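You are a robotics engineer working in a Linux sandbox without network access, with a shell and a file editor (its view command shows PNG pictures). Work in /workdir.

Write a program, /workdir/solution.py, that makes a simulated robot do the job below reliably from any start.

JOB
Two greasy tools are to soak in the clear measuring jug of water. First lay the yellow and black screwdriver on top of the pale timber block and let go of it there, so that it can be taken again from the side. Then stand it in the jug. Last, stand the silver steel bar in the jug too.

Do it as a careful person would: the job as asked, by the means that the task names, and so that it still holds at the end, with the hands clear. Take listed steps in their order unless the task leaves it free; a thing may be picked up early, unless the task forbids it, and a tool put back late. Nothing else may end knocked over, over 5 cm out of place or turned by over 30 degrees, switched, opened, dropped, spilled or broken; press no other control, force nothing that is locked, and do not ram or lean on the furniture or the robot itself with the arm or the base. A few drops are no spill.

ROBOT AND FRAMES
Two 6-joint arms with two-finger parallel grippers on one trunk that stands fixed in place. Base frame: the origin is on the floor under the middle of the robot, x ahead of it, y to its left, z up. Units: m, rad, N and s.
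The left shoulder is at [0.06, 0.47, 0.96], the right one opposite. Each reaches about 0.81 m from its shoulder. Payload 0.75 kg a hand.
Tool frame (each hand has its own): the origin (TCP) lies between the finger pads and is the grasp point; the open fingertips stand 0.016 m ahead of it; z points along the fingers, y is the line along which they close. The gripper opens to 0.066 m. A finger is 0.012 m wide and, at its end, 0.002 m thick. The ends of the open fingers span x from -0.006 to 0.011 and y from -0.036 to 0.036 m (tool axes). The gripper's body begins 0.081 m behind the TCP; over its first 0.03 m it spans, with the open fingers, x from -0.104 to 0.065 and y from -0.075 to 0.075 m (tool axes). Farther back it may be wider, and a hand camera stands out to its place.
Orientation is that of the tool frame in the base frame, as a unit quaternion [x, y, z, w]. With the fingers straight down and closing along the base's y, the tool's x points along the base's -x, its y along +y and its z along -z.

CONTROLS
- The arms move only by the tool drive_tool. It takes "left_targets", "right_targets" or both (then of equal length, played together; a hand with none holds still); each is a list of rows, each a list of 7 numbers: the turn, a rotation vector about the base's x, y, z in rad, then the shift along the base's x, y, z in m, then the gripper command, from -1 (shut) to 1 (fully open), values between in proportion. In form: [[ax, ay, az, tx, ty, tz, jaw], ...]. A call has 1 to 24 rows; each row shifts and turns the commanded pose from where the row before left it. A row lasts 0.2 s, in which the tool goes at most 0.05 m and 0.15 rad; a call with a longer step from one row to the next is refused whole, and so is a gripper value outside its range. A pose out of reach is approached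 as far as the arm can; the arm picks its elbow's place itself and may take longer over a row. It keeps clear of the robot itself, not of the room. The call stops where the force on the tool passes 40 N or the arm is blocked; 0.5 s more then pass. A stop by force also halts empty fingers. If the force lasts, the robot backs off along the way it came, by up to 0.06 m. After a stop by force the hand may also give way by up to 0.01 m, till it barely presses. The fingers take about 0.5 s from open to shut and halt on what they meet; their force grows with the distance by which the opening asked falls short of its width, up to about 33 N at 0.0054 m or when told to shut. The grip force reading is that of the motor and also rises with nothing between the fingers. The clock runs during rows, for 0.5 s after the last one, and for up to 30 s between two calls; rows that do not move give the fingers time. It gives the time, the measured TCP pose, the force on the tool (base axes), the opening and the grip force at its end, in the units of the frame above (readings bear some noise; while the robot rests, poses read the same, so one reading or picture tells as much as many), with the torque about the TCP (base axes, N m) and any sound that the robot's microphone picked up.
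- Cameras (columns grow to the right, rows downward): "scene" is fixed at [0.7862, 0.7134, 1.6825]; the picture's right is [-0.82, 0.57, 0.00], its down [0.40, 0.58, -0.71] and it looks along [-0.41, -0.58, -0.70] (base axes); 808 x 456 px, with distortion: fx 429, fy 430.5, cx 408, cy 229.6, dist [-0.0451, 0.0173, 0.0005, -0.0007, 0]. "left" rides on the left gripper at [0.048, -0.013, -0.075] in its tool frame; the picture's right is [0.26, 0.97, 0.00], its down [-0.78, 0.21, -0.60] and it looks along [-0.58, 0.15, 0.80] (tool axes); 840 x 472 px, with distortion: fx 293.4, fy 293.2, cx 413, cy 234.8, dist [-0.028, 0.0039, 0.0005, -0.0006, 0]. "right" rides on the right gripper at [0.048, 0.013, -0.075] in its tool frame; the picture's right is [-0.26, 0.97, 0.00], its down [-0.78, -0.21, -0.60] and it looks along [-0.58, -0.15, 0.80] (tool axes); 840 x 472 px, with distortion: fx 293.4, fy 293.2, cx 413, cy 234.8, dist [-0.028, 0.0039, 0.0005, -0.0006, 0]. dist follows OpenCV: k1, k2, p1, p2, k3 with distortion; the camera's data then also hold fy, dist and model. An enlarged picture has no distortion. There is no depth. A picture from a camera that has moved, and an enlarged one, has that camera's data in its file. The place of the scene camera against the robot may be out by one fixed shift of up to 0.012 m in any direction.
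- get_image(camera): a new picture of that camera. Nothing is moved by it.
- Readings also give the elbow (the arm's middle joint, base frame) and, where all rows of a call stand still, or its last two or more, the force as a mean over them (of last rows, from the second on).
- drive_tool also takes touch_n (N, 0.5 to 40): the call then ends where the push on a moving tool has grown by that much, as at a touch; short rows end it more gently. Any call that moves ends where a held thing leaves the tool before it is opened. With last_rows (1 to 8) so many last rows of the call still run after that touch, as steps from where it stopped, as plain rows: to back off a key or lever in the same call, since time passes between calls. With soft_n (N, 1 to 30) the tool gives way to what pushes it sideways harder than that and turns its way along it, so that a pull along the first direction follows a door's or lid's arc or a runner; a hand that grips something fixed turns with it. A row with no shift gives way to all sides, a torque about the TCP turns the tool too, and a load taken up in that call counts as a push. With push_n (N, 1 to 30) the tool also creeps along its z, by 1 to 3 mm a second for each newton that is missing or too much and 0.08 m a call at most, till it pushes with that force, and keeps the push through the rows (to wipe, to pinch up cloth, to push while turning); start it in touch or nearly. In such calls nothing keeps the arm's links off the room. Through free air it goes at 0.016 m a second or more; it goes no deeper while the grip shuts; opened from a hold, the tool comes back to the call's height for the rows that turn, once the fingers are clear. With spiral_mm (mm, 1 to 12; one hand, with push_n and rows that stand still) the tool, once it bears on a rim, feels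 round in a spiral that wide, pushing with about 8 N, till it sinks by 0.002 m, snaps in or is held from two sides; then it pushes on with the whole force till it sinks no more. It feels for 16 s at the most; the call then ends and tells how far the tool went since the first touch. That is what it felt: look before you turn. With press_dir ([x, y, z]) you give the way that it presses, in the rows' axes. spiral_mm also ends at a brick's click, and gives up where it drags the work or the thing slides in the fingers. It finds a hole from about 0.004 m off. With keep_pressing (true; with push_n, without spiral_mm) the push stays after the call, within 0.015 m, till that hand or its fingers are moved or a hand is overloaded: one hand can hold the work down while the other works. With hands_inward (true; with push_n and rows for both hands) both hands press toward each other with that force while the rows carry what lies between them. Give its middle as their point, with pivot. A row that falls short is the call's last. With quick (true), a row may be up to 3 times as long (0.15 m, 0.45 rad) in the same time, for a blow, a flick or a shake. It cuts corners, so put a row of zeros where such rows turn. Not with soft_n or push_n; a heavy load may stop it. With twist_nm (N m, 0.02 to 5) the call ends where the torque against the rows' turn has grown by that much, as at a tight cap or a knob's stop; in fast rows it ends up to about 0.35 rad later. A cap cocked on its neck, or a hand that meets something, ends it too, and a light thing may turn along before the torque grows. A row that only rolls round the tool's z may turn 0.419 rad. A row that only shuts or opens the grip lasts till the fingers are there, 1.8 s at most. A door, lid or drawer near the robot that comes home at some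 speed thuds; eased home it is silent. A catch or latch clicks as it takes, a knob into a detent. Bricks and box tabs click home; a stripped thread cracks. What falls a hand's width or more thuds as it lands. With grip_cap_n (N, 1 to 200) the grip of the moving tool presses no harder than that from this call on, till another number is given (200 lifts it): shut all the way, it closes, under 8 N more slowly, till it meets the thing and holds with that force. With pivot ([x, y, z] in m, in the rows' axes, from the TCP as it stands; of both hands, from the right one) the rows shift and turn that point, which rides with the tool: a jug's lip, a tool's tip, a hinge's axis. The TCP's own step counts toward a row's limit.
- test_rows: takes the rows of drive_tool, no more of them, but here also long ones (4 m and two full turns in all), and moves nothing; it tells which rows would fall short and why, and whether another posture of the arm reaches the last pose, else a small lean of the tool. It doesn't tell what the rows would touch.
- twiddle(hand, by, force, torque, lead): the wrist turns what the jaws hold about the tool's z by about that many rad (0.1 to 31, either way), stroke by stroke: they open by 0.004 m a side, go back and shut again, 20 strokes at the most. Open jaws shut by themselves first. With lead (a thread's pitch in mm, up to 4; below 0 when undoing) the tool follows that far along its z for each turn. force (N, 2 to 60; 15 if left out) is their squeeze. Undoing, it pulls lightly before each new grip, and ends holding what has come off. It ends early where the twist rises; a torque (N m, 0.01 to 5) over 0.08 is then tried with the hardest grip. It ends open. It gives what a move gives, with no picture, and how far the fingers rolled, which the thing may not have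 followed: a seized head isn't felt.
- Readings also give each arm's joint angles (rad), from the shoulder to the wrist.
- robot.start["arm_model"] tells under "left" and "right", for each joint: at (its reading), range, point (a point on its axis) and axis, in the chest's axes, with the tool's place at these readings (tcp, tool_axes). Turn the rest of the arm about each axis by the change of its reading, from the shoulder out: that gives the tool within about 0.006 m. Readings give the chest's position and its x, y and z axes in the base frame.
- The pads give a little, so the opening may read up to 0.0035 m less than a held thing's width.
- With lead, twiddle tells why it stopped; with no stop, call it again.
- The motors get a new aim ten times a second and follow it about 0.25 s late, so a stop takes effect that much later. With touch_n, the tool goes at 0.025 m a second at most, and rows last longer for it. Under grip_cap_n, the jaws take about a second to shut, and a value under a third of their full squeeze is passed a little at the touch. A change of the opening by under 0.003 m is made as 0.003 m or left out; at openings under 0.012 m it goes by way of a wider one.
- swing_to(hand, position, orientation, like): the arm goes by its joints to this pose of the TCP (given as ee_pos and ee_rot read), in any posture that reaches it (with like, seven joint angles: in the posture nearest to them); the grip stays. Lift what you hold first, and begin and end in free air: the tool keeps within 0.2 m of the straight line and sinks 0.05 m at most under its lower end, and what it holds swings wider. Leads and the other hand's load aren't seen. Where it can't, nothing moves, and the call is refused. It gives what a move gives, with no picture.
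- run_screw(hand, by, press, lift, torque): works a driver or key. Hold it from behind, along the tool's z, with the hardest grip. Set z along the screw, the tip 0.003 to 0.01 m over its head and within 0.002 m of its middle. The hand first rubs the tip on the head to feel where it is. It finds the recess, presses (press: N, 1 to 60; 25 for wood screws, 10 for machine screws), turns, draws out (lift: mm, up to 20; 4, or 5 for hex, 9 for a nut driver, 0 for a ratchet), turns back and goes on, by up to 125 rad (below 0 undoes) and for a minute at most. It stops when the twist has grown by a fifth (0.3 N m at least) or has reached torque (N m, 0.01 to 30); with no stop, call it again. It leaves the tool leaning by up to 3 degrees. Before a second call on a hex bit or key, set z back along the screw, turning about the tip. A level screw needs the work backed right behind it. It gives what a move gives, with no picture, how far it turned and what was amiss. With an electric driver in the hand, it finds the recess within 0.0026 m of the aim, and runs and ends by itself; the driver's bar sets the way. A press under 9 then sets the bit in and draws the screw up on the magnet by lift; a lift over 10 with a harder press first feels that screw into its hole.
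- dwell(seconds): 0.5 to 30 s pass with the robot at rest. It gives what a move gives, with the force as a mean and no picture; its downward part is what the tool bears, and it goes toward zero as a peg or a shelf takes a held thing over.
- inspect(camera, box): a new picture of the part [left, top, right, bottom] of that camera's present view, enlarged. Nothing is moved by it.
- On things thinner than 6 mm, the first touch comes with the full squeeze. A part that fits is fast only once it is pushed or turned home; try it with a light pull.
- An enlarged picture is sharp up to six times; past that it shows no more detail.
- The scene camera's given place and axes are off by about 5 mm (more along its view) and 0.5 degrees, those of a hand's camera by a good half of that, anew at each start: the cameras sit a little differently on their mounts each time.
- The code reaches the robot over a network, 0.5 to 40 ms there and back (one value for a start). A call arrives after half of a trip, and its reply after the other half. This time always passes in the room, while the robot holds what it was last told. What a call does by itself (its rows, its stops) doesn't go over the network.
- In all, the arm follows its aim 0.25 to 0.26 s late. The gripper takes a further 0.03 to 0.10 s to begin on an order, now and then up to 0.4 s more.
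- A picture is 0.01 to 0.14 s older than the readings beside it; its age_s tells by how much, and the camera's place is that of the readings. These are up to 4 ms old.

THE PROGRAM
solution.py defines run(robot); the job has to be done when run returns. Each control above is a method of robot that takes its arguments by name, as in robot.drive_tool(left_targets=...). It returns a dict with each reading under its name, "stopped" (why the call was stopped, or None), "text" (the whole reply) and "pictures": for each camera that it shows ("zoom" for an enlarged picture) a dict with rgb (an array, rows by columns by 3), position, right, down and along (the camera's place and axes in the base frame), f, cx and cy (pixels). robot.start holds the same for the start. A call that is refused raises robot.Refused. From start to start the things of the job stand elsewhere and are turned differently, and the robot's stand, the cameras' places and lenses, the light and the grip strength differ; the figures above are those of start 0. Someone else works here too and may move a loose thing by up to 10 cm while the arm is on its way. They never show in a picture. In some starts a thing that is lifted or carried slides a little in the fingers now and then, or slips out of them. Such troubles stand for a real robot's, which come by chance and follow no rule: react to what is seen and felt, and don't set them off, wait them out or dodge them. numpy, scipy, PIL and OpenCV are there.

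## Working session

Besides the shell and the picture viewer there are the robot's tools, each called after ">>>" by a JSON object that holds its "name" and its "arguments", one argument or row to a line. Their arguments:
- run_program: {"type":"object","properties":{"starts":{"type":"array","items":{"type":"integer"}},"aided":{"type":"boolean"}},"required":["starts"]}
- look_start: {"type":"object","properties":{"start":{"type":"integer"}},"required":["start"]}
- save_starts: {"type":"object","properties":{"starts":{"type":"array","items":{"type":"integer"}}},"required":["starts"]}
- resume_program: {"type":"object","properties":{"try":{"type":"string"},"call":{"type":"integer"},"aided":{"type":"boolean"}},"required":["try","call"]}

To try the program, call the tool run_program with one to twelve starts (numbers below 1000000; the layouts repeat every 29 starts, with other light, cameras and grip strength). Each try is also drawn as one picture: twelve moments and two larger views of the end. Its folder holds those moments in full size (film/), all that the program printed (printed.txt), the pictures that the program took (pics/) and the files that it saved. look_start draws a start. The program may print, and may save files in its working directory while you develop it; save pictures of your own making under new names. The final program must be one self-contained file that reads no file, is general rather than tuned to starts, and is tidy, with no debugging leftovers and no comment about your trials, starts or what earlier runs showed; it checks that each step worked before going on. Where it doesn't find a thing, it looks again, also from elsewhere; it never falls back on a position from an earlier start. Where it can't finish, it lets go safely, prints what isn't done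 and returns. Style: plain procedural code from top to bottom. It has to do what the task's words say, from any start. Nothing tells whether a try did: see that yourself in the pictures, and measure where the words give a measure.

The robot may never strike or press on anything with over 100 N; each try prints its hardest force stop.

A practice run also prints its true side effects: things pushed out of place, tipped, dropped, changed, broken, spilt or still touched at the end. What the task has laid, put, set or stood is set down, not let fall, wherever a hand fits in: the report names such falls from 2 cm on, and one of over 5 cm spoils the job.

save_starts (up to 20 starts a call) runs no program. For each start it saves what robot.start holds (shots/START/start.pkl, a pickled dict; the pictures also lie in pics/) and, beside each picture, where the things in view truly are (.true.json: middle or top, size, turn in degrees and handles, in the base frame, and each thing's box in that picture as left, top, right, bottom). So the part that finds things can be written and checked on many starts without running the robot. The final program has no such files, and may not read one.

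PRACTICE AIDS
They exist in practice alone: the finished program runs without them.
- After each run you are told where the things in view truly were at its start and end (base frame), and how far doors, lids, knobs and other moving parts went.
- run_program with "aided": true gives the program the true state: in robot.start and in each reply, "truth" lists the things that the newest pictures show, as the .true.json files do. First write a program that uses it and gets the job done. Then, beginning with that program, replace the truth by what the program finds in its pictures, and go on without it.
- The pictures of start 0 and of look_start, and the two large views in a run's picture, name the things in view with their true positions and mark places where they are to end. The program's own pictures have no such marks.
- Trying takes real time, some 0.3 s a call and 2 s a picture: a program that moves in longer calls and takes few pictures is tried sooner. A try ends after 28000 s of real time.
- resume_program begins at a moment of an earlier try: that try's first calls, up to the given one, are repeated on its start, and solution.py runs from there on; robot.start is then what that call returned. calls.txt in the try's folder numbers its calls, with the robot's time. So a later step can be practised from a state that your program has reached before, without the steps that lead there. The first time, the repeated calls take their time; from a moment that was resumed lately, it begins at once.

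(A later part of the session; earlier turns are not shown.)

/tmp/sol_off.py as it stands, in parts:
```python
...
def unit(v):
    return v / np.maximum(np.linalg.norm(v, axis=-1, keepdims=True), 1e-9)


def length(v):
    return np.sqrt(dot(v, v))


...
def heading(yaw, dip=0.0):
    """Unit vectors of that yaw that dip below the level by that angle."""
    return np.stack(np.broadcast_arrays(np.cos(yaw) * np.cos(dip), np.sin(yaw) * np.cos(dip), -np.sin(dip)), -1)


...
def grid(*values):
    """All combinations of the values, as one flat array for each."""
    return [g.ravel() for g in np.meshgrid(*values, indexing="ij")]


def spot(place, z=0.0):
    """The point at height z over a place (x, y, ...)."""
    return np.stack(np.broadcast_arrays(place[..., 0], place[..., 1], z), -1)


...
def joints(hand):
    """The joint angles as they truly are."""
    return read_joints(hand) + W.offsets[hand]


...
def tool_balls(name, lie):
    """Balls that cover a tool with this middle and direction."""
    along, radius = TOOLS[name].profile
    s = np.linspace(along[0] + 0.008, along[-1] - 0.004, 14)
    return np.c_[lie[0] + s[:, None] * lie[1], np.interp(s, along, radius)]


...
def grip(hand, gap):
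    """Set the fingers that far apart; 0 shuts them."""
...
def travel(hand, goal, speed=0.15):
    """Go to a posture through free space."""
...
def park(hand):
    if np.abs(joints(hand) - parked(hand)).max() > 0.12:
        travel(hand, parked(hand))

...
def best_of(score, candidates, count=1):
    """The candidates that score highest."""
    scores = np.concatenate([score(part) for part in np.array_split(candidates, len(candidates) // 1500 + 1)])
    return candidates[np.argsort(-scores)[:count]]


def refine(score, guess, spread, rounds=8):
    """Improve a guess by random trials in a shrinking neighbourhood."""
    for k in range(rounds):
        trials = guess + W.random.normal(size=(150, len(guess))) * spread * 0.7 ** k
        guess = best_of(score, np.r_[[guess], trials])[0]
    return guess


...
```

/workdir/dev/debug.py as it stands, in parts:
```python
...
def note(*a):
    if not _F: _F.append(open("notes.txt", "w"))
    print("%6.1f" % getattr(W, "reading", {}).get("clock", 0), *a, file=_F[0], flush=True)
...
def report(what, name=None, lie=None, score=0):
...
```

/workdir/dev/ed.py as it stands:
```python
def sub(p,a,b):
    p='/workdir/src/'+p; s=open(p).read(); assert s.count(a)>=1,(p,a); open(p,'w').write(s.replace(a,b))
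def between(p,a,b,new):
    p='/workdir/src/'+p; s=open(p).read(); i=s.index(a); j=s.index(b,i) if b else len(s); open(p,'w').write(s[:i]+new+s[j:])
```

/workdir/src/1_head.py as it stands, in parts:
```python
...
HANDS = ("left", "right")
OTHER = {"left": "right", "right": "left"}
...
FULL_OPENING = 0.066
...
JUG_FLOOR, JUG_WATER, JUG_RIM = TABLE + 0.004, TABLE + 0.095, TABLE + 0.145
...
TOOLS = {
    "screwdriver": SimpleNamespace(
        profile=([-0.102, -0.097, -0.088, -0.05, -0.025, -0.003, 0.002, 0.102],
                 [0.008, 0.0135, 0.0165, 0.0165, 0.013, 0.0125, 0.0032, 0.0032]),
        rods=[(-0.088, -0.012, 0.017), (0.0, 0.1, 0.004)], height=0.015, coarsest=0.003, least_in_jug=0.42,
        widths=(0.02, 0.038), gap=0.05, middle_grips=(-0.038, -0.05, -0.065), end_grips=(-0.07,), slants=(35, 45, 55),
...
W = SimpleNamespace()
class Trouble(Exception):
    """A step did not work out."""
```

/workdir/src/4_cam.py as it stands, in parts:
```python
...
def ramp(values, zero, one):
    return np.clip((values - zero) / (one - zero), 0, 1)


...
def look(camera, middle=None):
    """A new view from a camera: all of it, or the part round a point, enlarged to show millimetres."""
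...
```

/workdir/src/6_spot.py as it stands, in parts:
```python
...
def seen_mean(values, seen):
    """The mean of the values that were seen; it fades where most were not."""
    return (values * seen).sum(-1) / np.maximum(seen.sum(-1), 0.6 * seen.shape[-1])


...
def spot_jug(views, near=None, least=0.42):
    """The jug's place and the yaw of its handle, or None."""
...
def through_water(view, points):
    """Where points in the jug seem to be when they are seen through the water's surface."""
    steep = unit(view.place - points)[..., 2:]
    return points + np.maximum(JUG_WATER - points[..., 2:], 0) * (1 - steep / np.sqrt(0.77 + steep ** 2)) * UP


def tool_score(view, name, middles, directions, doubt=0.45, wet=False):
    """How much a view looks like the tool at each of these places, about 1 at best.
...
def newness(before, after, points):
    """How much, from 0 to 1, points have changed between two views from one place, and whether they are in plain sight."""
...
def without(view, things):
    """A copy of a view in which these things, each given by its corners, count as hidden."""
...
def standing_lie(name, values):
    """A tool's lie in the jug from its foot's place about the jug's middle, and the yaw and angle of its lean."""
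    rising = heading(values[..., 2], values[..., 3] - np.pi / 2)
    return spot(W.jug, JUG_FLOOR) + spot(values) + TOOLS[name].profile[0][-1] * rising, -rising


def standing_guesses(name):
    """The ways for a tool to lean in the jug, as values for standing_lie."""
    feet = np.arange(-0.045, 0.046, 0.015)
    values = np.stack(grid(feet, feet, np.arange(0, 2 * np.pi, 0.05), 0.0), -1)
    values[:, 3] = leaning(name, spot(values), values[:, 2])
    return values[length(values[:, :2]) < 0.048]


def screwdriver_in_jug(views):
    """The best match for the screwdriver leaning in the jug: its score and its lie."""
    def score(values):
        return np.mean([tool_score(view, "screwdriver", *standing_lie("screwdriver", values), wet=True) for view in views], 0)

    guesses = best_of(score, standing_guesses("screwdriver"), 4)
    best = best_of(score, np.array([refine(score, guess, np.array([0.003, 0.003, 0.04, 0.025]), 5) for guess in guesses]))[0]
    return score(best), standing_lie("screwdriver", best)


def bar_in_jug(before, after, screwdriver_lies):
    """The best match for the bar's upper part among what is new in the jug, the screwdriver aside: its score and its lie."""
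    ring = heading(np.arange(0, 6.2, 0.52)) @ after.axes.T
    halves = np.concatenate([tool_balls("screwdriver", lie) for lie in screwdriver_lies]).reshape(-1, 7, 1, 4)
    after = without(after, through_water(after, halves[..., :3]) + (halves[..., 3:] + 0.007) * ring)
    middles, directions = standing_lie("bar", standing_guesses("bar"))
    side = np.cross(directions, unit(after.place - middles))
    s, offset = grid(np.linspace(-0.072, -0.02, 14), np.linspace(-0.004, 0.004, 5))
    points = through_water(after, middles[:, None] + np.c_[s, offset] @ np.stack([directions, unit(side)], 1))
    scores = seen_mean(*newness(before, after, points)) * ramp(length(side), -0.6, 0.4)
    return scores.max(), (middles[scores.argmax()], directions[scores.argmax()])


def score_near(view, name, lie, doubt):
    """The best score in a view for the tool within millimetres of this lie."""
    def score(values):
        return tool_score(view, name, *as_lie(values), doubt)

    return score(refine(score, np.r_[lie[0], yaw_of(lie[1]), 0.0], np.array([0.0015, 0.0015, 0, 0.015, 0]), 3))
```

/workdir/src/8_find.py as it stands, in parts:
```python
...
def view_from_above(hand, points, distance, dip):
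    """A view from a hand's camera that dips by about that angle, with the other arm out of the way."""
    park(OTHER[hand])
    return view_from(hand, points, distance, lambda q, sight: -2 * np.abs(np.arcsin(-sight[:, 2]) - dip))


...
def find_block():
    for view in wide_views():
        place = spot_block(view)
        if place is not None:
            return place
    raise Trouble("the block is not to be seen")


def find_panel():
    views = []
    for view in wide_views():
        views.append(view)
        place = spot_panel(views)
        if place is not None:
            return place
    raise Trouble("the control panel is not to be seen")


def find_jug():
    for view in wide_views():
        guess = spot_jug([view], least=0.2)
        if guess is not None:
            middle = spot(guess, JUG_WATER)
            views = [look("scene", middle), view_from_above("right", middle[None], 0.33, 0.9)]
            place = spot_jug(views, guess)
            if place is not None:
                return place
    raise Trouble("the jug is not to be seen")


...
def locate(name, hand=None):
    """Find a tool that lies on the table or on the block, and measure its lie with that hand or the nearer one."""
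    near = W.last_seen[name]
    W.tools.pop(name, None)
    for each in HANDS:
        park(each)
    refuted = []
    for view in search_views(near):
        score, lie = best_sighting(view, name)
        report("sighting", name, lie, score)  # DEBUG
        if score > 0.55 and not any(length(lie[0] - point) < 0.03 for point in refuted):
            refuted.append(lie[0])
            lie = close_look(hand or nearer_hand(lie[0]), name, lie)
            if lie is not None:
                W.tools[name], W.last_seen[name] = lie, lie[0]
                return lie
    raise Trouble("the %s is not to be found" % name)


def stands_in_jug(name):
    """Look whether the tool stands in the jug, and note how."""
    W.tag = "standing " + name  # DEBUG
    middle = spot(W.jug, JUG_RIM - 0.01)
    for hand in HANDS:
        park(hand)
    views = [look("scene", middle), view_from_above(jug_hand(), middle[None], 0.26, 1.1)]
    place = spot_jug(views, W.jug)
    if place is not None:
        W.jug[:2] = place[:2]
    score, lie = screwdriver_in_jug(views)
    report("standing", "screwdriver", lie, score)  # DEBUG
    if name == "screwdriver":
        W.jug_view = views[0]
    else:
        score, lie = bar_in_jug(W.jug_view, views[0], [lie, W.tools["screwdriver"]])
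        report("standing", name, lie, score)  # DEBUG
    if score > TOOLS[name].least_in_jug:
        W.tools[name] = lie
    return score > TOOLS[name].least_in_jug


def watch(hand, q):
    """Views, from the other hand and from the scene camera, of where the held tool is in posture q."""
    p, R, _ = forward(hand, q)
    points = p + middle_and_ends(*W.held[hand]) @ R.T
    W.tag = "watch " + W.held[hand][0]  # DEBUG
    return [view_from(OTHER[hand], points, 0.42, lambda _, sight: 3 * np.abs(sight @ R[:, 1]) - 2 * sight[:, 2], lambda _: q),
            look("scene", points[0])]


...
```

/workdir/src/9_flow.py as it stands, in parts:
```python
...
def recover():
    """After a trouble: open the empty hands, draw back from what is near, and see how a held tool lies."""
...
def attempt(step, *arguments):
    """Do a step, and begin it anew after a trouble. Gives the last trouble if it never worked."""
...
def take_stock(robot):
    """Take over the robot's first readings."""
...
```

```bash
cd /workdir && cat src/7_plan.py src/9_flow.py
```

```text
# ---------------------------------------------------------------- planning how to take and set down


def strain(q):
    """The cost of postures that are near the joints' limits or stretched out."""
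    room = joint_room(q)
    return np.where(room > 0, ramp(room, 0.25, 0.0) + ramp(q[..., 2], 1.1, 0.5), np.inf)


def tightness(room):
    """The cost of passing things so closely."""
    return np.where(room > 0.002, 4 * ramp(room, 0.018, 0.002) ** 2, TOO_DEAR + 3 - 1000 * room)


def total_costs(costs, added_costs, batch=30):
    """Add further costs to those of the candidates that may still turn out the cheapest; the others become endless."""
    totals, order = np.full(len(costs), np.inf), np.argsort(costs)
    for first in range(0, min(len(order), 300), batch):
        some = order[first:first + batch]
        if costs[some[0]] >= totals.min():
            break
        totals[some] = costs[some] + added_costs(some)
    return totals


def cheapest(costs, added_costs, batch=30):
    totals = total_costs(costs, added_costs, batch)
    return totals.argmin(), totals.min()


def plan_grasp(hand, name, lie, grips, slants, flips=(1, -1)):
    """The best way to grip a lying tool at one of these places along it, with the fingers at one of these slants to it."""
    tool = TOOLS[name]
    s, slant, flip, lean = grid(grips, np.radians(slants), flips, np.radians([0, 6, -6, 13, -13, 21, -21, 30, -30]))
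    onward = -np.sign(s)[:, None] * lie[1]
    R = frame(onward, -UP) @ turn(0, lean) @ turn(2, slant) @ facing(0.0, 0.0, flip * np.pi / 2)
    lowest = (R[:, 2] @ (finger_points(tool.gap, FINGER[:1, 0]).reshape(-1, 3) - PAD).T).min(1)
    depth = np.maximum((np.interp(s, *tool.profile) - 0.0015 + lowest) / R[:, 2, 2], 0.004)
    p = lie[0] + s[:, None] * lie[1] - apply(R, PAD) - depth[:, None] * R[:, :, 2]
    q = joints_for(hand, p, R)
    away, up = straight(hand, q, -0.065 * R[:, :, 2]), straight(hand, q, 0.04 * UP, 2)
    path = np.concatenate([q[:, None], away, up], 1)
    costs = (strain(path).max(1) + 2 * np.abs(lean) + np.abs(slant - slant[0]) + 20 * np.abs(s - s[0])
             + np.where(depth < 0.016, 2 * ramp(depth, 0.011, 0.016), np.inf))
    k, cost = cheapest(costs, lambda some: tightness(clearance(hand, path[some], tool.gap, resting=True).min(1)))
    return SimpleNamespace(cost=cost, hand=hand, name=name, lie=lie, approach=[*away[k, ::-1], q[k]], lift=up[k],
                           held=(name, ((lie[0] - p[k]) @ R[k], lie[1] @ R[k])))


def block_lies(name):
    """Ways for a tool to lie on the block, and their costs: off its middle, near its edges or over them."""
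    x, y, yaw = grid((0, -0.03, 0.03), (0, -0.022, 0.022), np.radians(np.arange(0, 360, 10)))
    middles, directions = np.c_[x, y, 0 * x + BLOCK_TOP + TOOLS[name].height], heading(yaw)
    along = np.r_[TOOLS[name].middle_grips[0], TOOLS[name].profile[0][0] + 0.02, TOOLS[name].profile[0][-1]]
    inside = (BLOCK_BOX[1, :2] - np.abs(middles[:, None] + along[:, None] * directions[:, None])[..., :2]).min(-1)
    costs = 10 * np.hypot(x, y) + ramp(inside, np.array([0.05, 0.02, 0.02]), np.array([0.02, -0.02, -0.03])) @ [3, 1, 1.5]
    return from_local(W.block, middles), heading(yaw + W.block[2]), costs


def table_lies(name, near):
    """Ways for a tool to lie on a free part of the table, and their costs."""
    x, y, yaw = grid(*[np.arange(-0.3, 0.31, 0.05)] * 2, np.radians(np.arange(0, 360, 20)))
    middles = spot(near, TABLE + TOOLS[name].height) + np.c_[x, y, 0 * x]
    inside = (middles[:, :2] - W.panel[:2] - TABLE_AREA[0]).min(1)
    free = (inside > 0.08) & (room_distance(middles, 0.08) > 0.07)
    return middles[free], heading(yaw[free]), (3 * np.hypot(x, y) + ramp(inside, 0.15, 0.08))[free]


def plan_laying(hand, held, lies):
    """The best of these lies for the held tool, such that the hand by the jug can take it again from the side."""
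    name, (middle, direction) = held
    tool = TOOLS[name]
    across = np.cross(direction, [0, 1, 0])
    onward, under = np.copysign(1, direction[2]), np.copysign(1, (middle - PAD + [0, 0, 0.006]) @ across)
    # A tool that has sagged in the fingers is set down far end first, which turns it back.
    sag = max(np.radians(tool.slants[0]) - np.arctan2(under * across[2], abs(direction[2])), 0)
    middle, direction = shifted_hold(held[1], sag * onward * under)
    held = (name, (middle, direction))
    k, roll = grid(np.arange(len(lies[0])), np.radians([0, 12, -12, 25, -25]))
    R = frame(lies[1][k], -UP) @ turn(0, roll) @ frame(direction, under * np.cross(direction, [0, 1, 0])).T
    lowest = (R[:, 2] @ (finger_points(tool.gap, FINGER[:2, 0]).reshape(-1, 3) - middle).T).min(1) + tool.height
    drop = np.maximum(0.002 - lowest, 0.001)
    q = joints_for(hand, lies[0][k] + drop[:, None] * UP - apply(R, middle), R)
    lever = onward * middle @ direction + tool.profile[0][-1]
    arc = [straight(hand, q, lever * ((1 - np.cos(a)) * onward * lies[1][k] + np.sin(a) * UP), 1) for a in np.linspace(sag, 0, 4)]
    up, down = (straight(hand, start, 0.05 * UP - 0.015 * R[:, :, 2], 3) for start in (q, arc[0][:, 0]))
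    path = np.concatenate([down[:, ::-1], *arc], 1)

    def added_costs(some):
        cost = tightness(clearance(hand, path[some[0]], tool.gap, held, resting=True).min())
        if cost > TOO_DEAR:
            return cost
        return cost + min(plan_grasp(jug_hand(), name, (lies[0][k[some[0]]], lies[1][k[some[0]]]), tool.end_grips[:1], tool.slants).cost, 8)

    costs = lies[2][k] + strain(np.concatenate([path, up], 1)).max(1) + 2 * np.abs(np.sin(roll)) + np.where(drop < 0.015, 200 * drop, np.inf)
    best, cost = cheapest(costs, added_costs, 1)
    return SimpleNamespace(cost=cost, approach=path[best], retreat=up[best], gap=tool.gap, lie=(lies[0][k[best]], lies[1][k[best]]))


def plan_laying_aside(hand, held):
    """The best way to lay the held tool on the table, or else on the block."""
    on_table = plan_laying(hand, held, table_lies(held[0], pose(hand)[0]))
    on_block = plan_laying(hand, held, block_lies(held[0]))
    return on_table if on_table.cost < on_block.cost + 2 else on_block


def jug_hand():
    return min(HANDS, key=lambda hand: length(W.shoulder[hand][:2] - W.jug[:2]) + 0.1 * (hand == "left"))


def leaning(name, feet, toward):
    """The angle at which a tool leans on the jug's wall toward that yaw, with its foot so far from the jug's middle."""
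    ahead = dot(feet, heading(toward))
    radius = JUG_RADII[1] - 0.002 - max(TOOLS[name].profile[1])
    return np.arctan2(np.sqrt(np.maximum(radius ** 2 - dot(feet, feet) + ahead ** 2, 0)) - ahead, JUG_RIM - JUG_FLOOR)


def standing_paths(hand, held, choices):
    """For each set of choices: the way into the jug and out of it, the tool's lie in the end, and the cost."""
    name, (middle, direction) = held
    toward, behind, aside, slack, drop, swing, pour, entry = choices.T
    half, sign = TOOLS[name].profile[0][-1], np.sign(middle @ direction)
    bearing = yaw_of(spot(W.jug) - W.shoulder[hand])
    feet = apply(turn(2, toward), np.c_[-behind, aside, 0 * aside])
    lean = leaning(name, feet, toward)
    R = frame(-heading(toward, lean - slack - np.pi / 2), heading(bearing + swing))
    R = R @ frame(sign * direction, np.cross(direction, [0, 1, 0]) * np.sign(direction[0])).T
    # The tool goes in tilted toward the arm, which takes less reach, and is righted as it sinks.
    out = np.array([1, 0.85, 0.65, 0.45, 0.25, 0.1, 0])
    tilted = turn(2, bearing) @ turn(1, -pour[:, None] * out) @ turn(2, -bearing) @ R[:, None]
    low = spot(W.jug, JUG_FLOOR + drop) + feet
    high = spot(W.jug, JUG_RIM + 0.028) + entry[:, None] * heading(bearing)
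    inward = joints_for(hand, low[:, None] + out[:, None] * (high - low)[:, None] - apply(tilted, middle + sign * half * direction), tilted)
    # The open fingers follow the screwdriver's handle till it rests on the rim, so as not to roll it as they leave.
    follow = (name == "screwdriver") * (slack * (half + length(middle)) + 0.003)
    aside_path = straight(hand, inward[:, -1], follow[:, None] * heading(toward), 1)
    outward = np.concatenate([inward[:, -1:], aside_path, straight(hand, aside_path[:, 0], 0.015 * UP - 0.075 * R[:, :, 2])], 1)
    rising = heading(toward, lean - np.pi / 2)
    costs = (strain(np.concatenate([inward, outward], 1)).max(1) + 0.4 * pour + 90 * drop + 20 * np.abs(aside)
             + (slack / 0.22) ** 2 + ramp(lean, 0.36, 0.5) + np.where(lean - slack > 0.07, 0, np.inf))
    # Should the tool swing down in the fingers, it had best still hang over the jug's mouth.
    costs += ramp(length(forward(hand, inward[:, 0])[0][:, :2] - W.jug[:2]), 0.035, 0.1)
    if name == "screwdriver":
        costs += 3 * ramp(np.cos(toward - bearing), 0.1, -1.0) + ramp(behind, 0.035, 0.0)
    return inward, outward, (spot(low, JUG_FLOOR) + half * rising, -sign * rising), costs


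def plan_standing(hand, held):
    """The best way to stand the held tool in the jug. The screwdriver is to lean out of the bar's way."""
    low = np.array([-4, -0.01, -0.032, 0.03, 0.004, -np.pi, 0.0, -0.03])
    high = np.array([4, 0.034, 0.032, 0.3, 0.015, np.pi, 1.1, 0.02])
    step = np.minimum(1.5 * (high - low), 2.5)
    width = 2 * np.interp(-held[1][0] @ held[1][1], *TOOLS[held[0]].profile)
    gap = 1.4 * width + 0.006

    def costs_of(choices):
        inward, outward, _, costs = standing_paths(hand, held, choices)
        within_reach = np.isfinite(costs)
        at_bottom = np.zeros(len(costs))
        at_bottom[within_reach] = tightness(clearance(hand, inward[within_reach, -1], width, held, resting=True))
        return total_costs(costs + at_bottom, lambda some: tightness(np.minimum(
            clearance(hand, inward[some], width, held, resting=True).min(1), clearance(hand, outward[some], gap).min(1))) - at_bottom[some])

    cost, choice = np.inf, low
    for enough in (3, 4, 6, TOO_DEAR, TOO_DEAR, TOO_DEAR):
        trials = W.random.uniform(low, high, (6000, 8))
        for spread in (0.15, 0.12, 0.1, 0.08, 0.06, 0.04, 0.03, 0):
            totals = costs_of(trials)
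            parents = trials[np.argsort(totals)[np.arange(90) ** 2 // 1500]]
            trials = np.clip(np.r_[parents[:1], parents[1:] + spread * step * W.random.normal(size=(89, 8))], low, high)
        if totals.min() < cost:
            cost, choice = totals.min(), parents[0]
        if cost < enough:
            break
    inward, outward, lies, _ = standing_paths(hand, held, choice[None])
    W.choice = choice  # DEBUG
    return SimpleNamespace(cost=cost, approach=inward[0], retreat=outward[0], gap=gap, lie=(lies[0][0], lies[1][0]))


def plan_top_grasp(name, lie):
    """The best way for either hand to take a tool from above, near its centre of gravity."""
    return min((plan_grasp(hand, name, lie, TOOLS[name].middle_grips, (90, 75, 105, 60, 120)) for hand in HANDS),
               key=lambda plan: plan.cost)


def plan_side_grasp(name, lie):
    """The best way to take a tool from the side, by one end, such that it can be stood in the jug."""
    tool = TOOLS[name]
    plans, costs = [], []
    for hand, s, slant, flip in zip(*grid(HANDS, tool.end_grips, tool.slants, (1, -1))):
        plans.append(plan_grasp(str(hand), name, lie, [s], [slant], [flip]))
        costs.append(plans[-1].cost + 0.02 * abs(slant - tool.slants[0]) + (hand != jug_hand()) + 0.8)
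    k, cost = cheapest(np.array(costs), lambda some: max(plan_standing(plans[some[0]].hand, plans[some[0]].held).cost - 0.8, 0), 1)
    plans[k].cost = cost
    return plans[k]


# ---------------------------------------------------------------- taking and setting down


def check_still_there(hand, name, lie):
    """See that the tool still lies where the hand is about to grip it."""
    W.tag = "pregrasp " + name  # DEBUG
    score = score_near(look(hand), name, lie, 0.1)
    report("pregrasp", name, lie, score)  # DEBUG
    if score < 0.3:
        score = max(score, score_near(look("scene", lie[0]), name, lie, 0.45) - 0.15)
        report("pregrasp scene", name, lie, score)  # DEBUG
    # A tool that was missed here and then found at the same place only shows poorly from this side.
    if score < min([0.3] + [0.6 * poor for place, poor in W.missed if length(place - lie[0]) < 0.005]):
        W.missed.append((lie[0], score))
        raise Trouble("the %s is no longer where it was" % name)


def take(plan):
    """Grip a lying tool as planned and lift it."""
    hand, name, tool = plan.hand, plan.name, TOOLS[plan.name]
    note("take", hand, name, "cost %.1f" % plan.cost, plan.held[1])  # DEBUG
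    if plan.cost > TOO_DEAR:
        raise Trouble("the %s lies where no hand can grip it" % name)
    park(OTHER[hand])
    travel(hand, plan.approach[0])
    grip(hand, tool.gap)
    for postures in (plan.approach[1:3], plan.approach[3:]):
        check_still_there(hand, name, plan.lie)
        if drive(hand, postures, 0.05):
            raise Trouble("the fingers met something on the way to the %s" % name)
        settle(hand, postures[-1], 0.0025)
    note("at grasp", 1000 * (pose(hand)[0] - forward(hand, plan.approach[-1])[0]), W.reading[hand + "_ft_force"])  # DEBUG
    if miss(hand, plan.approach[-1]) > 0.007:
        raise Trouble("the fingers do not get round the %s" % name)
    grip(hand, 0.0)
    p, R = pose(hand)
    middle, direction = (plan.lie[0] - p) @ R * [1, 0, 1], unit(plan.lie[1] @ R * [1, 0, 1])
    note("gripped", opening(hand), middle, direction, W.reading[hand + "_ft_force"])  # DEBUG
    if not tool.widths[0] < opening(hand) < tool.widths[1]:
        raise Trouble("the fingers missed the %s" % name)
    W.held[hand] = (name, (middle, direction))
    del W.tools[name]
    drive(hand, plan.lift, 0.04)
    check_hold(hand)


def lower(hand, postures):
    """Go down through the postures; after a stop near the end, go on toward an end that is a little higher."""
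    for short in (0.0, 0.004, 0.008):
        passed = np.argmin(miss(hand, postures)) + 1
        end = straight(hand, postures[-1], short * UP)[-1]
        drive(hand, [*postures[passed:-1], end], 0.045)
        if miss(hand, end) < 0.009:
            return
        if miss(hand, end) > 0.07:
            break
    drive(hand, postures[np.argmin(miss(hand, postures))::-1], 0.05)
    raise Trouble("the %s met something on its way down" % W.held[hand][0])


def set_down(planner):
    """Carry the held tool to where the planner puts it, lower it and let go. Tells whether there was a way."""
    hand, (name, _) = next(iter(W.held.items()))
    before = None
    for _ in range(5):
        plan = planner(hand, W.held[hand])
        note("set_down", name, "cost %.1f" % plan.cost, plan.lie, getattr(W, "choice", ""))  # DEBUG
        if plan.cost > TOO_DEAR:
            return False
        above = plan.approach[0]
        if before is None or clearance(hand, above, plan.gap, W.held[hand], other=joints) < 0.015:
            before = watch(hand, above)
        travel(hand, above, 0.08)
        settle(hand, above, 0.005)
        if not check_hold(hand, before):
            break
    else:
        raise Trouble("the %s keeps sliding in the fingers" % name)
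    park(OTHER[hand])
    check_places()
    lower(hand, plan.approach)
    note("at release", 1000 * (pose(hand)[0] - forward(hand, plan.approach[-1])[0]), W.reading[hand + "_ft_force"])  # DEBUG
    W.tag = "release " + name; look("scene", plan.lie[0]); report("before release", name, plan.lie, 0)  # DEBUG
    del W.held[hand]
    W.tools[name], W.last_seen[name] = plan.lie, plan.lie[0]
    grip(hand, plan.gap)
    drive(hand, plan.retreat, 0.05)
    return True


def lay_aside():
    """Lay the held tool where it is best taken anew."""
    if not set_down(plan_laying_aside):
        raise Trouble("there is no place to lay the tool down")


# ---------------------------------------------------------------- the steps of the job


def lay_on_block(name):
    """Lay a tool on the block, and see that it lies there."""
    for _ in range(3):
        if not W.held:
            take(plan_top_grasp(name, locate(name)))
        if set_down(lambda hand, held: plan_laying(hand, held, block_lies(name))):
            W.fresh = locate(name, jug_hand())
            if W.fresh[0][2] < BLOCK_TOP:
                raise Trouble("the %s did not stay on the block" % name)
            return
        lay_aside()
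    raise Trouble("no grip brings the %s onto the block" % name)


def stand_in_jug(name):
    """Take a tool from the side, stand it in the jug, and see that it stands there."""
    if not W.held and length(W.last_seen[name][:2] - W.jug[:2]) < 0.1 and stands_in_jug(name):
        return
    for _ in range(4):
        if not W.held:
            lie, W.fresh = W.fresh or locate(name, jug_hand()), None
            plan = plan_side_grasp(name, lie)
            if plan.cost > TOO_DEAR:
                take(plan_top_grasp(name, lie))
                lay_aside()
                continue
            take(plan)
        if set_down(plan_standing):
            if not stands_in_jug(name):
                raise Trouble("the %s is not to be seen in the jug" % name)
            return
        lay_aside()
    raise Trouble("no grip brings the %s into the jug" % name)


def clear_hands():
    """Lay down what is still held, and take both arms out of the way."""
    if W.held:
        lay_aside()
    for hand in HANDS:
        park(hand)


def recover():
    """After a trouble: open the empty hands, draw back from what is near, and see how a held tool lies."""
    W.fresh = None
    W.reading = W.robot.dwell(seconds=0.5)
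    check_grip()
    for hand in HANDS:
        if hand not in W.held:
            grip(hand, min(max(opening(hand), W.gap[hand]) + 0.014, FULL_OPENING))
        if clearance(hand, joints(hand), opening(hand), W.held.get(hand)) < 0.015:
            away = straight(hand, joints(hand), 0.02 * UP - 0.05 * pose(hand)[1][:, 2])
            drive(hand, away[joint_room(away) > -0.1], 0.05)
    for hand in list(W.held):
        check_hold(hand)


def attempt(step, *arguments):
    """Do a step, and begin it anew after a trouble. Gives the last trouble if it never worked."""
    trouble = None
    for _ in range(8):
        try:
            if trouble:
                recover()
            step(*arguments)
            return None
        except (Trouble, W.robot.Refused) as caught:
            trouble = caught
            note("TROUBLE", caught)  # DEBUG
            print("trouble:", str(caught)[:80])  # DEBUG
    return trouble


def take_stock(robot):
    """Take over the robot's first readings."""
    start = robot.start
    W.__dict__.clear()
    W.robot, W.reading, W.random = robot, start, np.random.default_rng(0)
    W.block = W.panel = W.jug = W.jug_view = W.fresh = None
    W.tools, W.held, W.missed = {}, {}, []
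    W.shoulder = {hand: np.add(start["chest position"], start["arm_model"][hand]["point"][1]) for hand in HANDS}
    W.stated_shoulder = dict(W.shoulder)
    W.last_seen = {name: spot(W.shoulder[hand] * 0.6, TABLE) + 0.4 * heading(0.0) for name, hand in zip(TOOLS, HANDS)}
    W.offsets = {hand: np.zeros(6) for hand in HANDS}
    W.trim = {hand: np.zeros(6) for hand in HANDS}
    W.way = {hand: np.ones(6) for hand in HANDS}
    W.aim = {hand: read_joints(hand) for hand in HANDS}
    W.gap = {hand: FULL_OPENING for hand in HANDS}
    W.fixes = {camera: np.zeros(6) for camera in HANDS + ("scene",)}
    W.mount, W.cast = {}, {}
    for camera in W.fixes:
        p, R = read_pose(camera) if camera in HANDS else (np.zeros(3), np.eye(3))
        picture = start["pictures"][camera]
        W.mount[camera] = (R.T @ (picture["position"] - p), R.T @ picture_axes(picture))
        W.cast[camera] = colour_cast(np.asarray(picture["rgb"]))
    W.whole = {camera: make_view(camera, start["pictures"][camera]) for camera in W.fixes}


def run(robot):
    take_stock(robot)
    steps = [("finding the block and the jug", survey),
             ("laying the screwdriver on the block", lay_on_block, "screwdriver"),
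             ("standing the screwdriver in the jug", stand_in_jug, "screwdriver"),
             ("standing the bar in the jug", stand_in_jug, "bar")]
    for k, (_, *step) in enumerate(steps):
        trouble = attempt(*step)
        if trouble:
            print("Not done: %s (%s)." % (", ".join(left[0] for left in steps[k:]), trouble))
            break
    trouble = attempt(clear_hands)
    if trouble:
        print("Not done: clearing the hands (%s)." % trouble)
```

```bash
cd /workdir && sed -n 121,135p runs/018_start110/notes.txt; cat dev/v_tag.py dev/t_stand.py dev/off.py dev/debug.py build.sh
```

```text
 321.4 jug [ 0.565 -0.036] [0.59, 0.73]
 321.4 standing screwdriver #63 score 0.50 [ 0.563 -0.044  0.951] [ 0.333  0.393 -0.857] ERR [-8.7  2.2 -0.6] yaw -14 {'size': [0.204, 0.034, 0.031], 'tilt': 90, 'foot_top_z': [0.856, 1.049], 'handles': [[0.566, -0.072, 1.001]]}
 321.4 standing bar #63 score 0.43 [ 0.57  -0.037  0.926] [ 0.526 -0.187 -0.83 ] ERR [32.7  8.9 -9.8] yaw -101 {'size': [0.15, 0.018, 0.019], 'tilt': 100, 'foot_top_z': [0.861, 1.01]}
 321.4 TROUBLE the bar is not to be seen in the jug
 328.0 travel right miss 1.8 [-0.25  -0.514  1.738  0.     1.646 -0.   ]
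 332.5 travel right miss 2.3 [0.512 0.269 1.176 0.445 1.036 2.145]
 332.5 jug [ 0.565 -0.036] [0.58, 0.72]
 332.5 standing screwdriver #65 score 0.50 [ 0.551 -0.049  0.955] [-0.015  0.452 -0.892] ERR [-20.2  -2.7   3. ] yaw 28 {'size': [0.204, 0.034, 0.031], 'tilt': 90, 'foot_top_z': [0.856, 1.049], 'handles': [[0.566, -0.072, 1.001]]}
 332.5 standing bar #65 score 0.42 [ 0.562 -0.044  0.928] [ 0.441 -0.296 -0.847] ERR [24.4  1.9 -8.5] yaw -115 {'size': [0.15, 0.018, 0.019], 'tilt': 100, 'foot_top_z': [0.861, 1.01]}
 338.3 travel right miss 1.5 [-0.25  -0.514  1.738  0.     1.646 -0.   ]
 338.3 sighting bar #66 score 0.61 [0.363 0.031 0.988] [-0.265  0.964 -0.   ] ERR [-174.2   77.2   52. ] yaw 24 {'size': [0.15, 0.018, 0.019], 'tilt': 100, 'foot_top_z': [0.861, 1.01]}
 349.1 travel right miss 2.7 [ 1.199  0.158  1.22  -0.307  1.233 -2.599]
 349.1 close bar #67 score 0.63 [ 0.227 -0.03   0.988] [-0.042  0.999 -0.   ] ERR [-310.    15.8   52. ] yaw 11 {'size': [0.15, 0.018, 0.019], 'tilt': 100, 'foot_top_z': [0.861, 1.01]}
 352.4 travel right miss 1.7 [ 1.462  0.076  1.222 -0.352  1.579 -2.239]
 352.4 close bar #68 score 0.60 [ 0.227 -0.047  0.868] [ 0.15  -0.989 -0.   ] ERR [-310.8   -1.4  -68. ] yaw -162 {'size': [0.15, 0.018, 0.019], 'tilt': 100, 'foot_top_z': [0.861, 1.01]}
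from off import *
S=build(); W=S.W
ims=[]
for run in sys.argv[4:]:
  run=os.path.basename(run)
  for v in views(run):
    if eval(sys.argv[1]):
        live(S,v); c=eval(sys.argv[2])
        im,pr=crop(S,v,np.array(c),float(sys.argv[3]),320); cv2.putText(im,'%s %d %s'%(run[9:],v.number,v.camera),(3,15),0,.5,(0,255,0),2); ims.append(im)
mosaic(ims,min(6,len(ims)),'/workdir/pics/a.png')
from off import *
S=build(); W=S.W
ims=[]
for run in sys.argv[1:]:
  run=os.path.basename(run); vs=views(run)
  a=[v for v in vs if v.tag=="standing screwdriver"][:2]; b=[v for v in vs if v.tag=="standing bar"][:2]
  if len(b)<2: continue
  for v in a: live(S,v)
  sa=S.screwdriver_in_jug(a)
  for v in b: live(S,v)
  sb=S.screwdriver_in_jug(b)
  A,B=[[v for v in g if v.camera=='scene'][0] for g in (a,b)]
  r=S.bar_in_jug(A,B,[sa[1],sb[1]])
  e=[v for v in vs if v.tag=="survey" and v.camera=='scene'][-1]; S.add_colours(S.place_view(e))
  e2=[v for v in vs if v.tag=="survey"][-1]; S.add_colours(S.place_view(e2))
  n=S.bar_in_jug(e,A,[sa[1]])
  print(run,'driver %.2f %.2f empty %.2f bar %.2f  nobar %.2f'%(sa[0],sb[0],S.screwdriver_in_jug([e,e2])[0],r[0],n[0]))
  for v,x in ((A,n),(B,r)):
        im,pr=crop(S,v,S.spot(W.jug,.95),.1,240)
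        outline(S,im,lambda P:pr(S.through_water(v,P)),v,'bar',x[1])
        cv2.putText(im,'%s %.2f'%(run[9:],x[0]),(3,15),0,.5,(0,255,0),2); ims.append(im)
mosaic(ims,8,'/workdir/pics/a.png')
import sys,glob,pickle,numpy as np,cv2,time,os
sys.path.insert(0,'/workdir/dev')
from util import mosaic,load
import types
def build(parts=None):
    files=sorted(glob.glob('/workdir/src/[1-9]*.py'))
    src=''.join(open(f).read() for f in files)
    S=types.ModuleType('sol'); S.note=lambda *a:None; S.keep=lambda v,r=None:v
    open('/tmp/sol_off.py','w').write(src)
    exec(compile(src,'/tmp/sol_off.py','exec'),S.__dict__)
    return S
def views(run):
    out=[]
    for f in sorted(glob.glob(f'/workdir/runs/{run}/view*.pkl')):
        v,st=pickle.load(open(f,'rb')); v.state=st; out.append(v)
        if hasattr(v,'png'): v.rgb=cv2.imdecode(v.png,1)
    return out
def setstate(S,st):
    import copy
    S.W.__dict__.clear(); S.W.__dict__.update(copy.deepcopy({k:v for k,v in st.items() if k!='reading'})); S.W.reading=st['reading']; S.W.random=np.random.default_rng(0)
def tru(vs,name):
    for v in vs:
        for t in v.truth or []:
            if name in t['name']: return t
def place(t): return np.r_[t['centre'][:2],np.radians(t['yaw'])]
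np.set_printoptions(suppress=True,precision=3,linewidth=200)
def prep(S,run):
    vs=views(run); setstate(S,vs[0].state)
    if not hasattr(S.W,'stated_shoulder'): S.W.stated_shoulder=dict(S.W.shoulder)
    if not hasattr(S.W,'cast'): S.W.cast={v.camera:S.colour_cast(v.rgb) for v in vs[:3]}
    for v in vs:
        if v.dist is None and run<'011':
            k=min(1,abs((.88-v.place[2])/v.axes[2,2])/v.focal[0]/S.PIXEL)
            v.rgb=cv2.resize(v.rgb,None,fx=k,fy=k,interpolation=cv2.INTER_LINEAR); v.focal=v.focal*k; v.middle=(v.middle+.5)*k-.5
    for v in vs: S.add_colours(S.place_view(v))
    return vs
def dots(im,px,col,sc=1,r=1):
    for p in px.reshape(-1,2):
        if np.abs(p).max()<5000: cv2.circle(im,(int(round((p[0]+.5)*sc-.5)),int(round((p[1]+.5)*sc-.5))),r,col,-1)
def calibrated(S,run):
    vs=prep(S,run); W=S.W
    W.offsets,W.fixes,W.block,W.shoulder=pickle.load(open(f'/workdir/runs/{run}/cal.pk','rb'))
    for v in vs: S.place_view(v)
    shift=np.r_[(W.block-place(tru(vs,'timber')))[:2],0]
    return vs,shift
def crop(S,v,middle,radius,size=400):
    c=S.project(v,middle); r=v.focal[0]*radius/S.depth_of(v,middle); k=size/(2*r)
    im=cv2.warpAffine(v.rgb,np.array([[k,0,size/2-k*c[0]],[0,k,size/2-k*c[1]]]),(size,size),flags=cv2.INTER_CUBIC)
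    return im,lambda P:(S.project(v,P)-c)*k+size/2
RUNS=[os.path.basename(r) for r in sorted(glob.glob('/workdir/runs/010_*'))]
def live(S,v):
    """set the state of the moment at which view v was taken"""
    setstate(S,v.state); S.add_colours(S.place_view(v)); return v
def outline(S,im,pr,v,name,lie,col=(255,0,0)):
    a,r=S.TOOLS[name].profile; s=np.linspace(a[0],a[-1],24); side=S.unit(np.cross(lie[1],v.place-lie[0]))
    for g in(-1,1): dots(im,pr(lie[0]+s[:,None]*lie[1]+g*np.interp(s,a,r)[:,None]*side),col)


import pickle, copy, time
np.set_printoptions(suppress=True, precision=3, linewidth=220)
_F = []; _N = [0]; _T0 = time.time(); _TRUTH = {}; _SHIFT = [np.zeros(3)]
def note(*a):
    if not _F: _F.append(open("notes.txt", "w"))
    print("%6.1f" % getattr(W, "reading", {}).get("clock", 0), *a, file=_F[0], flush=True)
def keep(view, reply=None):
    _N[0] += 1
    view.number = _N[0]
    view.truth = (reply or {}).get("truth"); view.tag = getattr(W, "tag", "")
    for t in view.truth or []: _TRUTH[t["name"]] = t
    state = {k: v for k, v in W.__dict__.items() if k not in ("robot", "whole", "random", "views", "errors", "jug_view")}
    slim = SimpleNamespace(**{k: v for k, v in view.__dict__.items() if not (isinstance(v, np.ndarray) and v.size > 10000)})
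    slim.png = cv2.imencode(".png", view.rgb)[1]
    pickle.dump((slim, state), open("view%03d.pkl" % _N[0], "wb"))
    return view
def truth(name):
    key = {"bar": "extension bar"}.get(name, name)
    hits = [t for n, t in _TRUTH.items() if key in n]
    return hits[0] if hits else None
def report(what, name=None, lie=None, score=0):
    if what == "survey":
        note("survey block", W.block, "jug", W.jug, "panel", W.panel)
        if truth("timber") and truth("jug"):
            _SHIFT[0] = np.r_[W.block[:2] - truth("timber")["centre"][:2], 0]
            t = truth("jug")
            note("  shift", 1000 * _SHIFT[0], "jug error", 1000 * (spot(W.jug) - _SHIFT[0] - t["centre"] + .0155 * heading(np.radians(t["yaw"])))[:2], (np.degrees(W.jug[2]) - t["yaw"] + 180) % 360 - 180)
        return
    t = truth(name)
    if lie is None or not t:
        return note(what, name, "#%d score %.2f" % (_N[0], score), *(lie or ()))
    note(what, name, "#%d score %.2f" % (_N[0], score), *lie, "ERR", (1000 * (lie[0] - _SHIFT[0] - t["centre"])).round(1), "yaw %.0f" % ((np.degrees(yaw_of(lie[1])) - t["yaw"] + 180) % 360 - 180),
         {k: v for k, v in t.items() if k not in ("name", "centre", "yaw", "box", "top")})
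#!/bin/bash
cd /workdir; cat src/[1-9]_*.py dev/debug.py > solution.py; python -m pyflakes solution.py 2>/dev/null; python -c "import ast;ast.parse(open('/workdir/solution.py').read())"; wc -l solution.py
```

```bash
cd /workdir/dev && rm -f ../pics/a.png && python v_tag.py 'v.tag.startswith("standing") and v.number<66' 'S.spot(W.jug,.97)' .12 018_start110
```

```text
(no output)
```

View /workdir/pics/a.png

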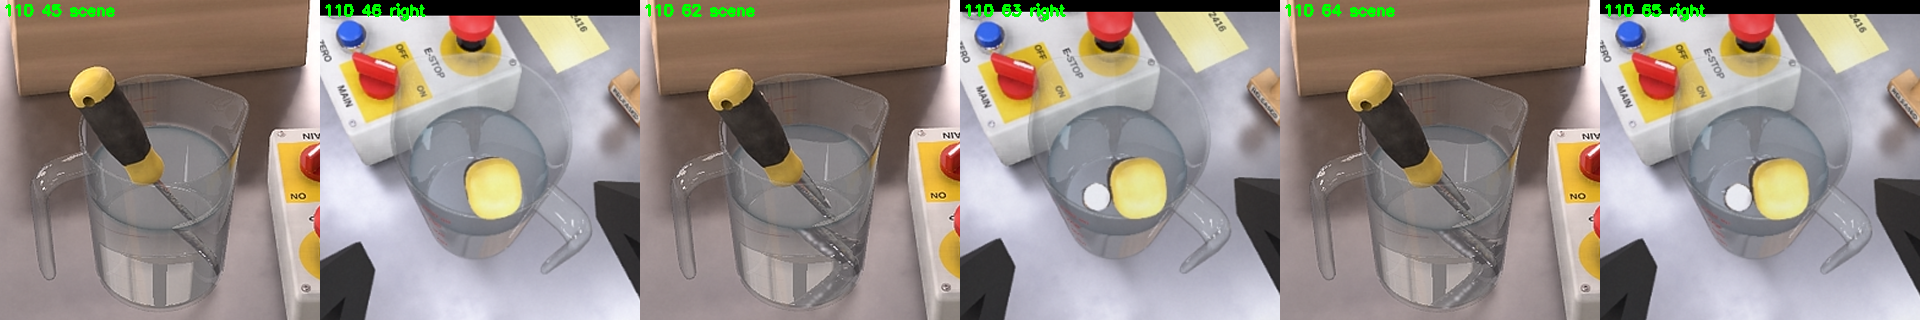

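```bash
cd /workdir/dev && cat ed.py && cat > /tmp/e.py <<'EOF'
from ed import *
between('8_find.py','def stands_in_jug(name):','def watch(hand, q):','''def jug_views():
    """Views of the jug from all cameras, and from the same postures as the earlier ones if there are any."""
    middle = spot(W.jug, JUG_RIM - 0.01)
    views = []
    for hand, earlier in zip_longest(HANDS, W.jug_views[:2]):
        park(OTHER[hand])
        if earlier:
            grip(hand, FULL_OPENING)
            travel(hand, earlier.joints[hand] + W.offsets[hand])
            views.append(look(hand, middle))
        else:
            views.append(view_from_above(hand, middle[None], 0.26, 1.0))
        park(hand)
    return views + [look("scene", middle)]


def stands_in_jug(name):
    """Look whether the tool stands in the jug, and note how."""
    W.tag = "standing " + name  # DEBUG
    views = jug_views()
    place = spot_jug(views, W.jug)
    if place is not None:
        W.jug[:2] = place[:2]
    score, lie = screwdriver_in_jug(views)
    report("standing", "screwdriver", lie, score)  # DEBUG
    if name == "screwdriver":
        W.jug_views = views
    else:
        score, lie = bar_in_jug(W.jug_views, views, [lie, W.tools["screwdriver"]])
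        report("standing", name, lie, score)  # DEBUG
    if score > TOOLS[name].least_in_jug:
        W.tools[name] = lie
    return score > TOOLS[name].least_in_jug


''')
between('6_spot.py','def screwdriver_in_jug(views):','def score_near(','''def screwdriver_in_jug(views):
    """The best match, in the two views that show it best, for the screwdriver leaning in the jug: its score and its lie."""
    def score(values):
        scores = [tool_score(view, "screwdriver", *standing_lie("screwdriver", values), wet=True) for view in views]
        return np.sort(scores, 0)[-2:].mean(0)

    guesses = best_of(score, standing_guesses("screwdriver"), 4)
    best = best_of(score, np.array([refine(score, guess, np.array([0.003, 0.003, 0.04, 0.025]), 5) for guess in guesses]))[0]
    return score(best), standing_lie("screwdriver", best)


def bar_in_jug(earlier_views, views, screwdriver_lies):
    """The best match for the bar's upper part among what is new in the jug, the screwdriver aside: its score and its lie."""
    halves = np.concatenate([tool_balls("screwdriver", lie) for lie in screwdriver_lies]).reshape(-1, 7, 1, 4)
    middles, directions = standing_lie("bar", standing_guesses("bar"))
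    s, offset = grid(np.linspace(-0.072, -0.02, 14), np.linspace(-0.004, 0.004, 5))
    scores = []
    for earlier, view in zip(earlier_views, views):
        ring = heading(np.arange(0, 6.2, 0.52)) @ view.axes.T
        view = without(view, through_water(view, halves[..., :3]) + (halves[..., 3:] + 0.007) * ring)
        side = np.cross(directions, unit(view.place - middles))
        points = through_water(view, middles[:, None] + np.c_[s, offset] @ np.stack([directions, unit(side)], 1))
        scores.append(seen_mean(*newness(earlier, view, points)) * ramp(length(side), -0.6, 0.4))
    scores = np.sort(scores, 0)[-2:].mean(0)
    return scores.max(), (middles[scores.argmax()], directions[scores.argmax()])


''')
sub('9_flow.py','W.block = W.panel = W.jug = W.jug_view = W.fresh = None\n    W.tools, W.held, W.missed = {}, {}, []','W.block = W.panel = W.jug = W.fresh = None\n    W.tools, W.held, W.missed, W.jug_views = {}, {}, [], []')
sub('1_head.py','''    """A step did not work out."""
''','''    """A step did not work out."""


class NotFound(Trouble):
    """A thing did not show from any side."""
''')
for a in ('the block is not to be seen"','the control panel is not to be seen"','the jug is not to be seen"','the %s is not to be found"'):
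    sub('8_find.py','Trouble("'+a,'NotFound("'+a)
between('9_flow.py','def attempt(','def take_stock(','''def attempt(step, *arguments):
    """Do a step, and begin it anew after a trouble. Gives the last trouble if it never worked."""
    trouble, patience = None, 9
    while patience > 0:
        try:
            if trouble:
                recover()
            step(*arguments)
            return None
        except (Trouble, W.robot.Refused) as caught:
            trouble = caught
            patience -= 3 if isinstance(caught, NotFound) else 1
            note("TROUBLE", caught)  # DEBUG
            print("trouble:", str(caught)[:80])  # DEBUG
    return trouble


''')
EOF
PYTHONPATH=. python /tmp/e.py; sed -i 's/"jug_view")/"jug_views")/' debug.py; cd ..; ./build.sh; dev/notes.sh 'hold ' runs/018_* | cut -c1-170
```

```text
def sub(p,a,b):
    p='/workdir/src/'+p; s=open(p).read(); assert s.count(a)>=1,(p,a); open(p,'w').write(s.replace(a,b))
def between(p,a,b,new):
    p='/workdir/src/'+p; s=open(p).read(); i=s.index(a); j=s.index(b,i) if b else len(s); open(p,'w').write(s[:i]+new+s[j:])
1754 solution.py
== runs/018_start1
 114.9 hold -2 0 margin 0.79 screwdriver #25 score 1.13 [0.379 0.402 0.913] [-0.982 -0.188 -0.025] ERR [-2.9 3.6 1.2] yaw -3 {'tilt': 80, [0.886, 0.937]
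 130.0 hold -3 0 margin 0.98 screwdriver #30 score 1.81 [0.336 0.081 1.058] [ 0.168 0.985 -0.047] ERR [ 5.3 -0.7 1.4] yaw -4 {'tilt': 79, [1.032, 1.082]
 196.3 hold -3 0 margin 0.63 screwdriver #40 score 1.00 [0.333 0.077 1.025] [ 0.174 0.983 -0.062] ERR [ 4. -3.2 -1.6] yaw -3 {'tilt': 80, [1.0, 1.053]
 210.9 hold -3 0 margin 1.23 screwdriver #45 score 2.53 [ 0.496 -0.047 1.131] [ 0.312 0.071 -0.947] ERR [-2.7 5.2 3.6] yaw 7 {'tilt': 79, [1.023, 1.23]
 289.7 hold 0 0 margin 0.53 bar #57 score 0.91 [ 0.304 -0.152 0.905] [ 0.117 0.993 -0.012] ERR [ 2.1 -3.4 -1.7] yaw 0 {'tilt': 3, [0.896, 0.917]}
 356.0 hold 0 0 margin 0.82 bar #66 score 1.24 [ 0.339 -0.276 0.906] [ 0.491 0.871 -0.006] ERR [0.8 0.3 0.5] yaw 2 {'tilt': 107, [0.892, 0.92]}
 373.4 hold 0 0 margin 0.56 bar #71 score 1.72 [ 0.514 -0.052 1.105] [ 0.03 -0.041 -0.999] ERR [2. 0.9 2.1] yaw -49 {'tilt': 91, [1.027, 1.178]}
== runs/018_start110
 95.1 hold -3 0 margin 0.62 screwdriver #21 score 0.98 [0.295 0.414 0.914] [-0.848 -0.528 -0.047] ERR [ 0.5 2.2 -2.4] yaw -2 {'tilt': 2, [0.899, 0.932]
 111.4 hold -3 0 margin 1.19 screwdriver #26 score 1.77 [0.312 0.004 1.062] [ 0.809 0.586 -0.047] ERR [-0.7 -1.7 -1.3] yaw -2 {'tilt': 9, [1.043, 1.083]
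 161.3 hold 3 0 margin 0.69 screwdriver #36 score 0.80 [ 0.31 -0.002 1.027] [ 0.795 0.603 -0.061] ERR [-1.9 -1. -4.5] yaw -2 {'tilt': 1, [1.015, 1.047]
 176.7 hold 2 0 margin 0.93 screwdriver #41 score 2.09 [ 0.572 -0.049 1.13 ] [ 0.094 0.257 -0.962] ERR [-2.7 7.4 3.2] yaw 6 {'tilt': 103, [1.023, 1.23]
 256.6 hold -2 0 margin 0.36 bar #53 score 0.51 [ 0.293 -0.204 0.903] [ 0.977 0.208 -0.037] ERR [-3. 3.6 -3.2] yaw 0 {'tilt': 2, [0.896, 0.916]}
 284.8 hold 0 0 margin 0.37 bar #58 score 1.49 [ 0.563 -0.038 1.099] [ 0.214 0.189 -0.958] ERR [1. 3.4 3.4] yaw -2 {'tilt': 105, [1.02, 1.171]}
== runs/018_start2
 92.8 hold 2 0 margin 0.47 screwdriver #21 score 0.73 [0.348 0.386 0.914] [ 0.324 0.945 -0.035] ERR [ 0.8 -0.7 -0.9] yaw 0 {'tilt': 2, [0.898, 0.932]
 106.3 hold 4 0 margin 1.08 screwdriver #26 score 1.69 [0.326 0.149 1.057] [ 0.891 0.448 -0.08 ] ERR [-0.6 -1.4 -3. ] yaw -0 {'tilt': 2, [1.044, 1.076]
 170.2 hold -4 0 margin 0.52 screwdriver #36 score 0.99 [0.324 0.148 1.024] [ 0.899 0.428 -0.092] ERR [-0.7 -2.7 -5.7] yaw -3 {'tilt': 2, [1.013, 1.048]
 252.5 hold -2 0 margin 0.54 screwdriver #45 score 1.08 [0.398 0.126 1.028] [ 0.888 0.459 -0.031] ERR [-1.9 -2.4 -2.8] yaw -1 {'tilt': 2, [1.014, 1.048]
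 266.8 hold -3 0 margin 1.23 screwdriver #50 score 2.08 [ 0.561 -0.134 1.129] [ 0.259 0.059 -0.964] ERR [2. 3.8 3.7] yaw 7 {'tilt': 102, [1.021, 1.23]
 332.0 hold 0 0 margin 0.48 bar #62 score 1.07 [ 0.263 -0.248 0.906] [ 0.442 0.897 -0.014] ERR [-0.1 -0.8 -1.7] yaw -1 {'tilt': 9, [0.897, 0.92]}
 351.2 hold 2 0 margin 0.35 bar #67 score 1.28 [ 0.56 -0.138 1.106] [ 0.164 -0.027 -0.986] ERR [0.2 4.1 0.9] yaw 7 {'tilt': 88, [1.03, 1.181]}
== runs/018_start95
 103.7 hold 3 0 margin 0.52 screwdriver #21 score 0.79 [0.525 0.442 0.912] [ 0.503 -0.863 -0.05 ] ERR [-0. -0.2 -2.8] yaw 0 {'tilt': 4, [0.897, 0.932]
 126.2 hold 3 0 margin 0.50 screwdriver #26 score 1.47 [0.297 0.101 1.059] [ 0.137 0.989 -0.054] ERR [-0. -0.5 -1.3] yaw 0 {'tilt': 4, [1.042, 1.079]
 194.5 hold -3 0 margin 0.39 screwdriver #36 score 0.95 [0.294 0.096 1.029] [ 0.137 0.989 -0.058] ERR [ 0.4 -3.2 -4.3] yaw 1 {'tilt': 2, [1.016, 1.05]
 209.6 hold -3 0 margin 1.17 screwdriver #41 score 1.99 [ 0.502 -0.016 1.132] [ 0.237 0.077 -0.968] ERR [ 5.5 -2.7 2.9] yaw -1 {'tilt': 101, [1.025, 1.234]
 287.3 hold 2 0 margin 0.72 bar #54 score 0.99 [ 0.305 -0.155 0.904] [-0.584 0.811 -0.033] ERR [-2.2 -1. -2.7] yaw -0 {'tilt': 2, [0.897, 0.917]}
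 307.6 hold 0 0 margin 0.51 bar #59 score 1.47 [ 0.515 -0.011 1.101] [ 0.242 0.263 -0.934] ERR [ 1.9 -3.7 -1.4] yaw -1 {'tilt': 108, [1.028, 1.177]}
```

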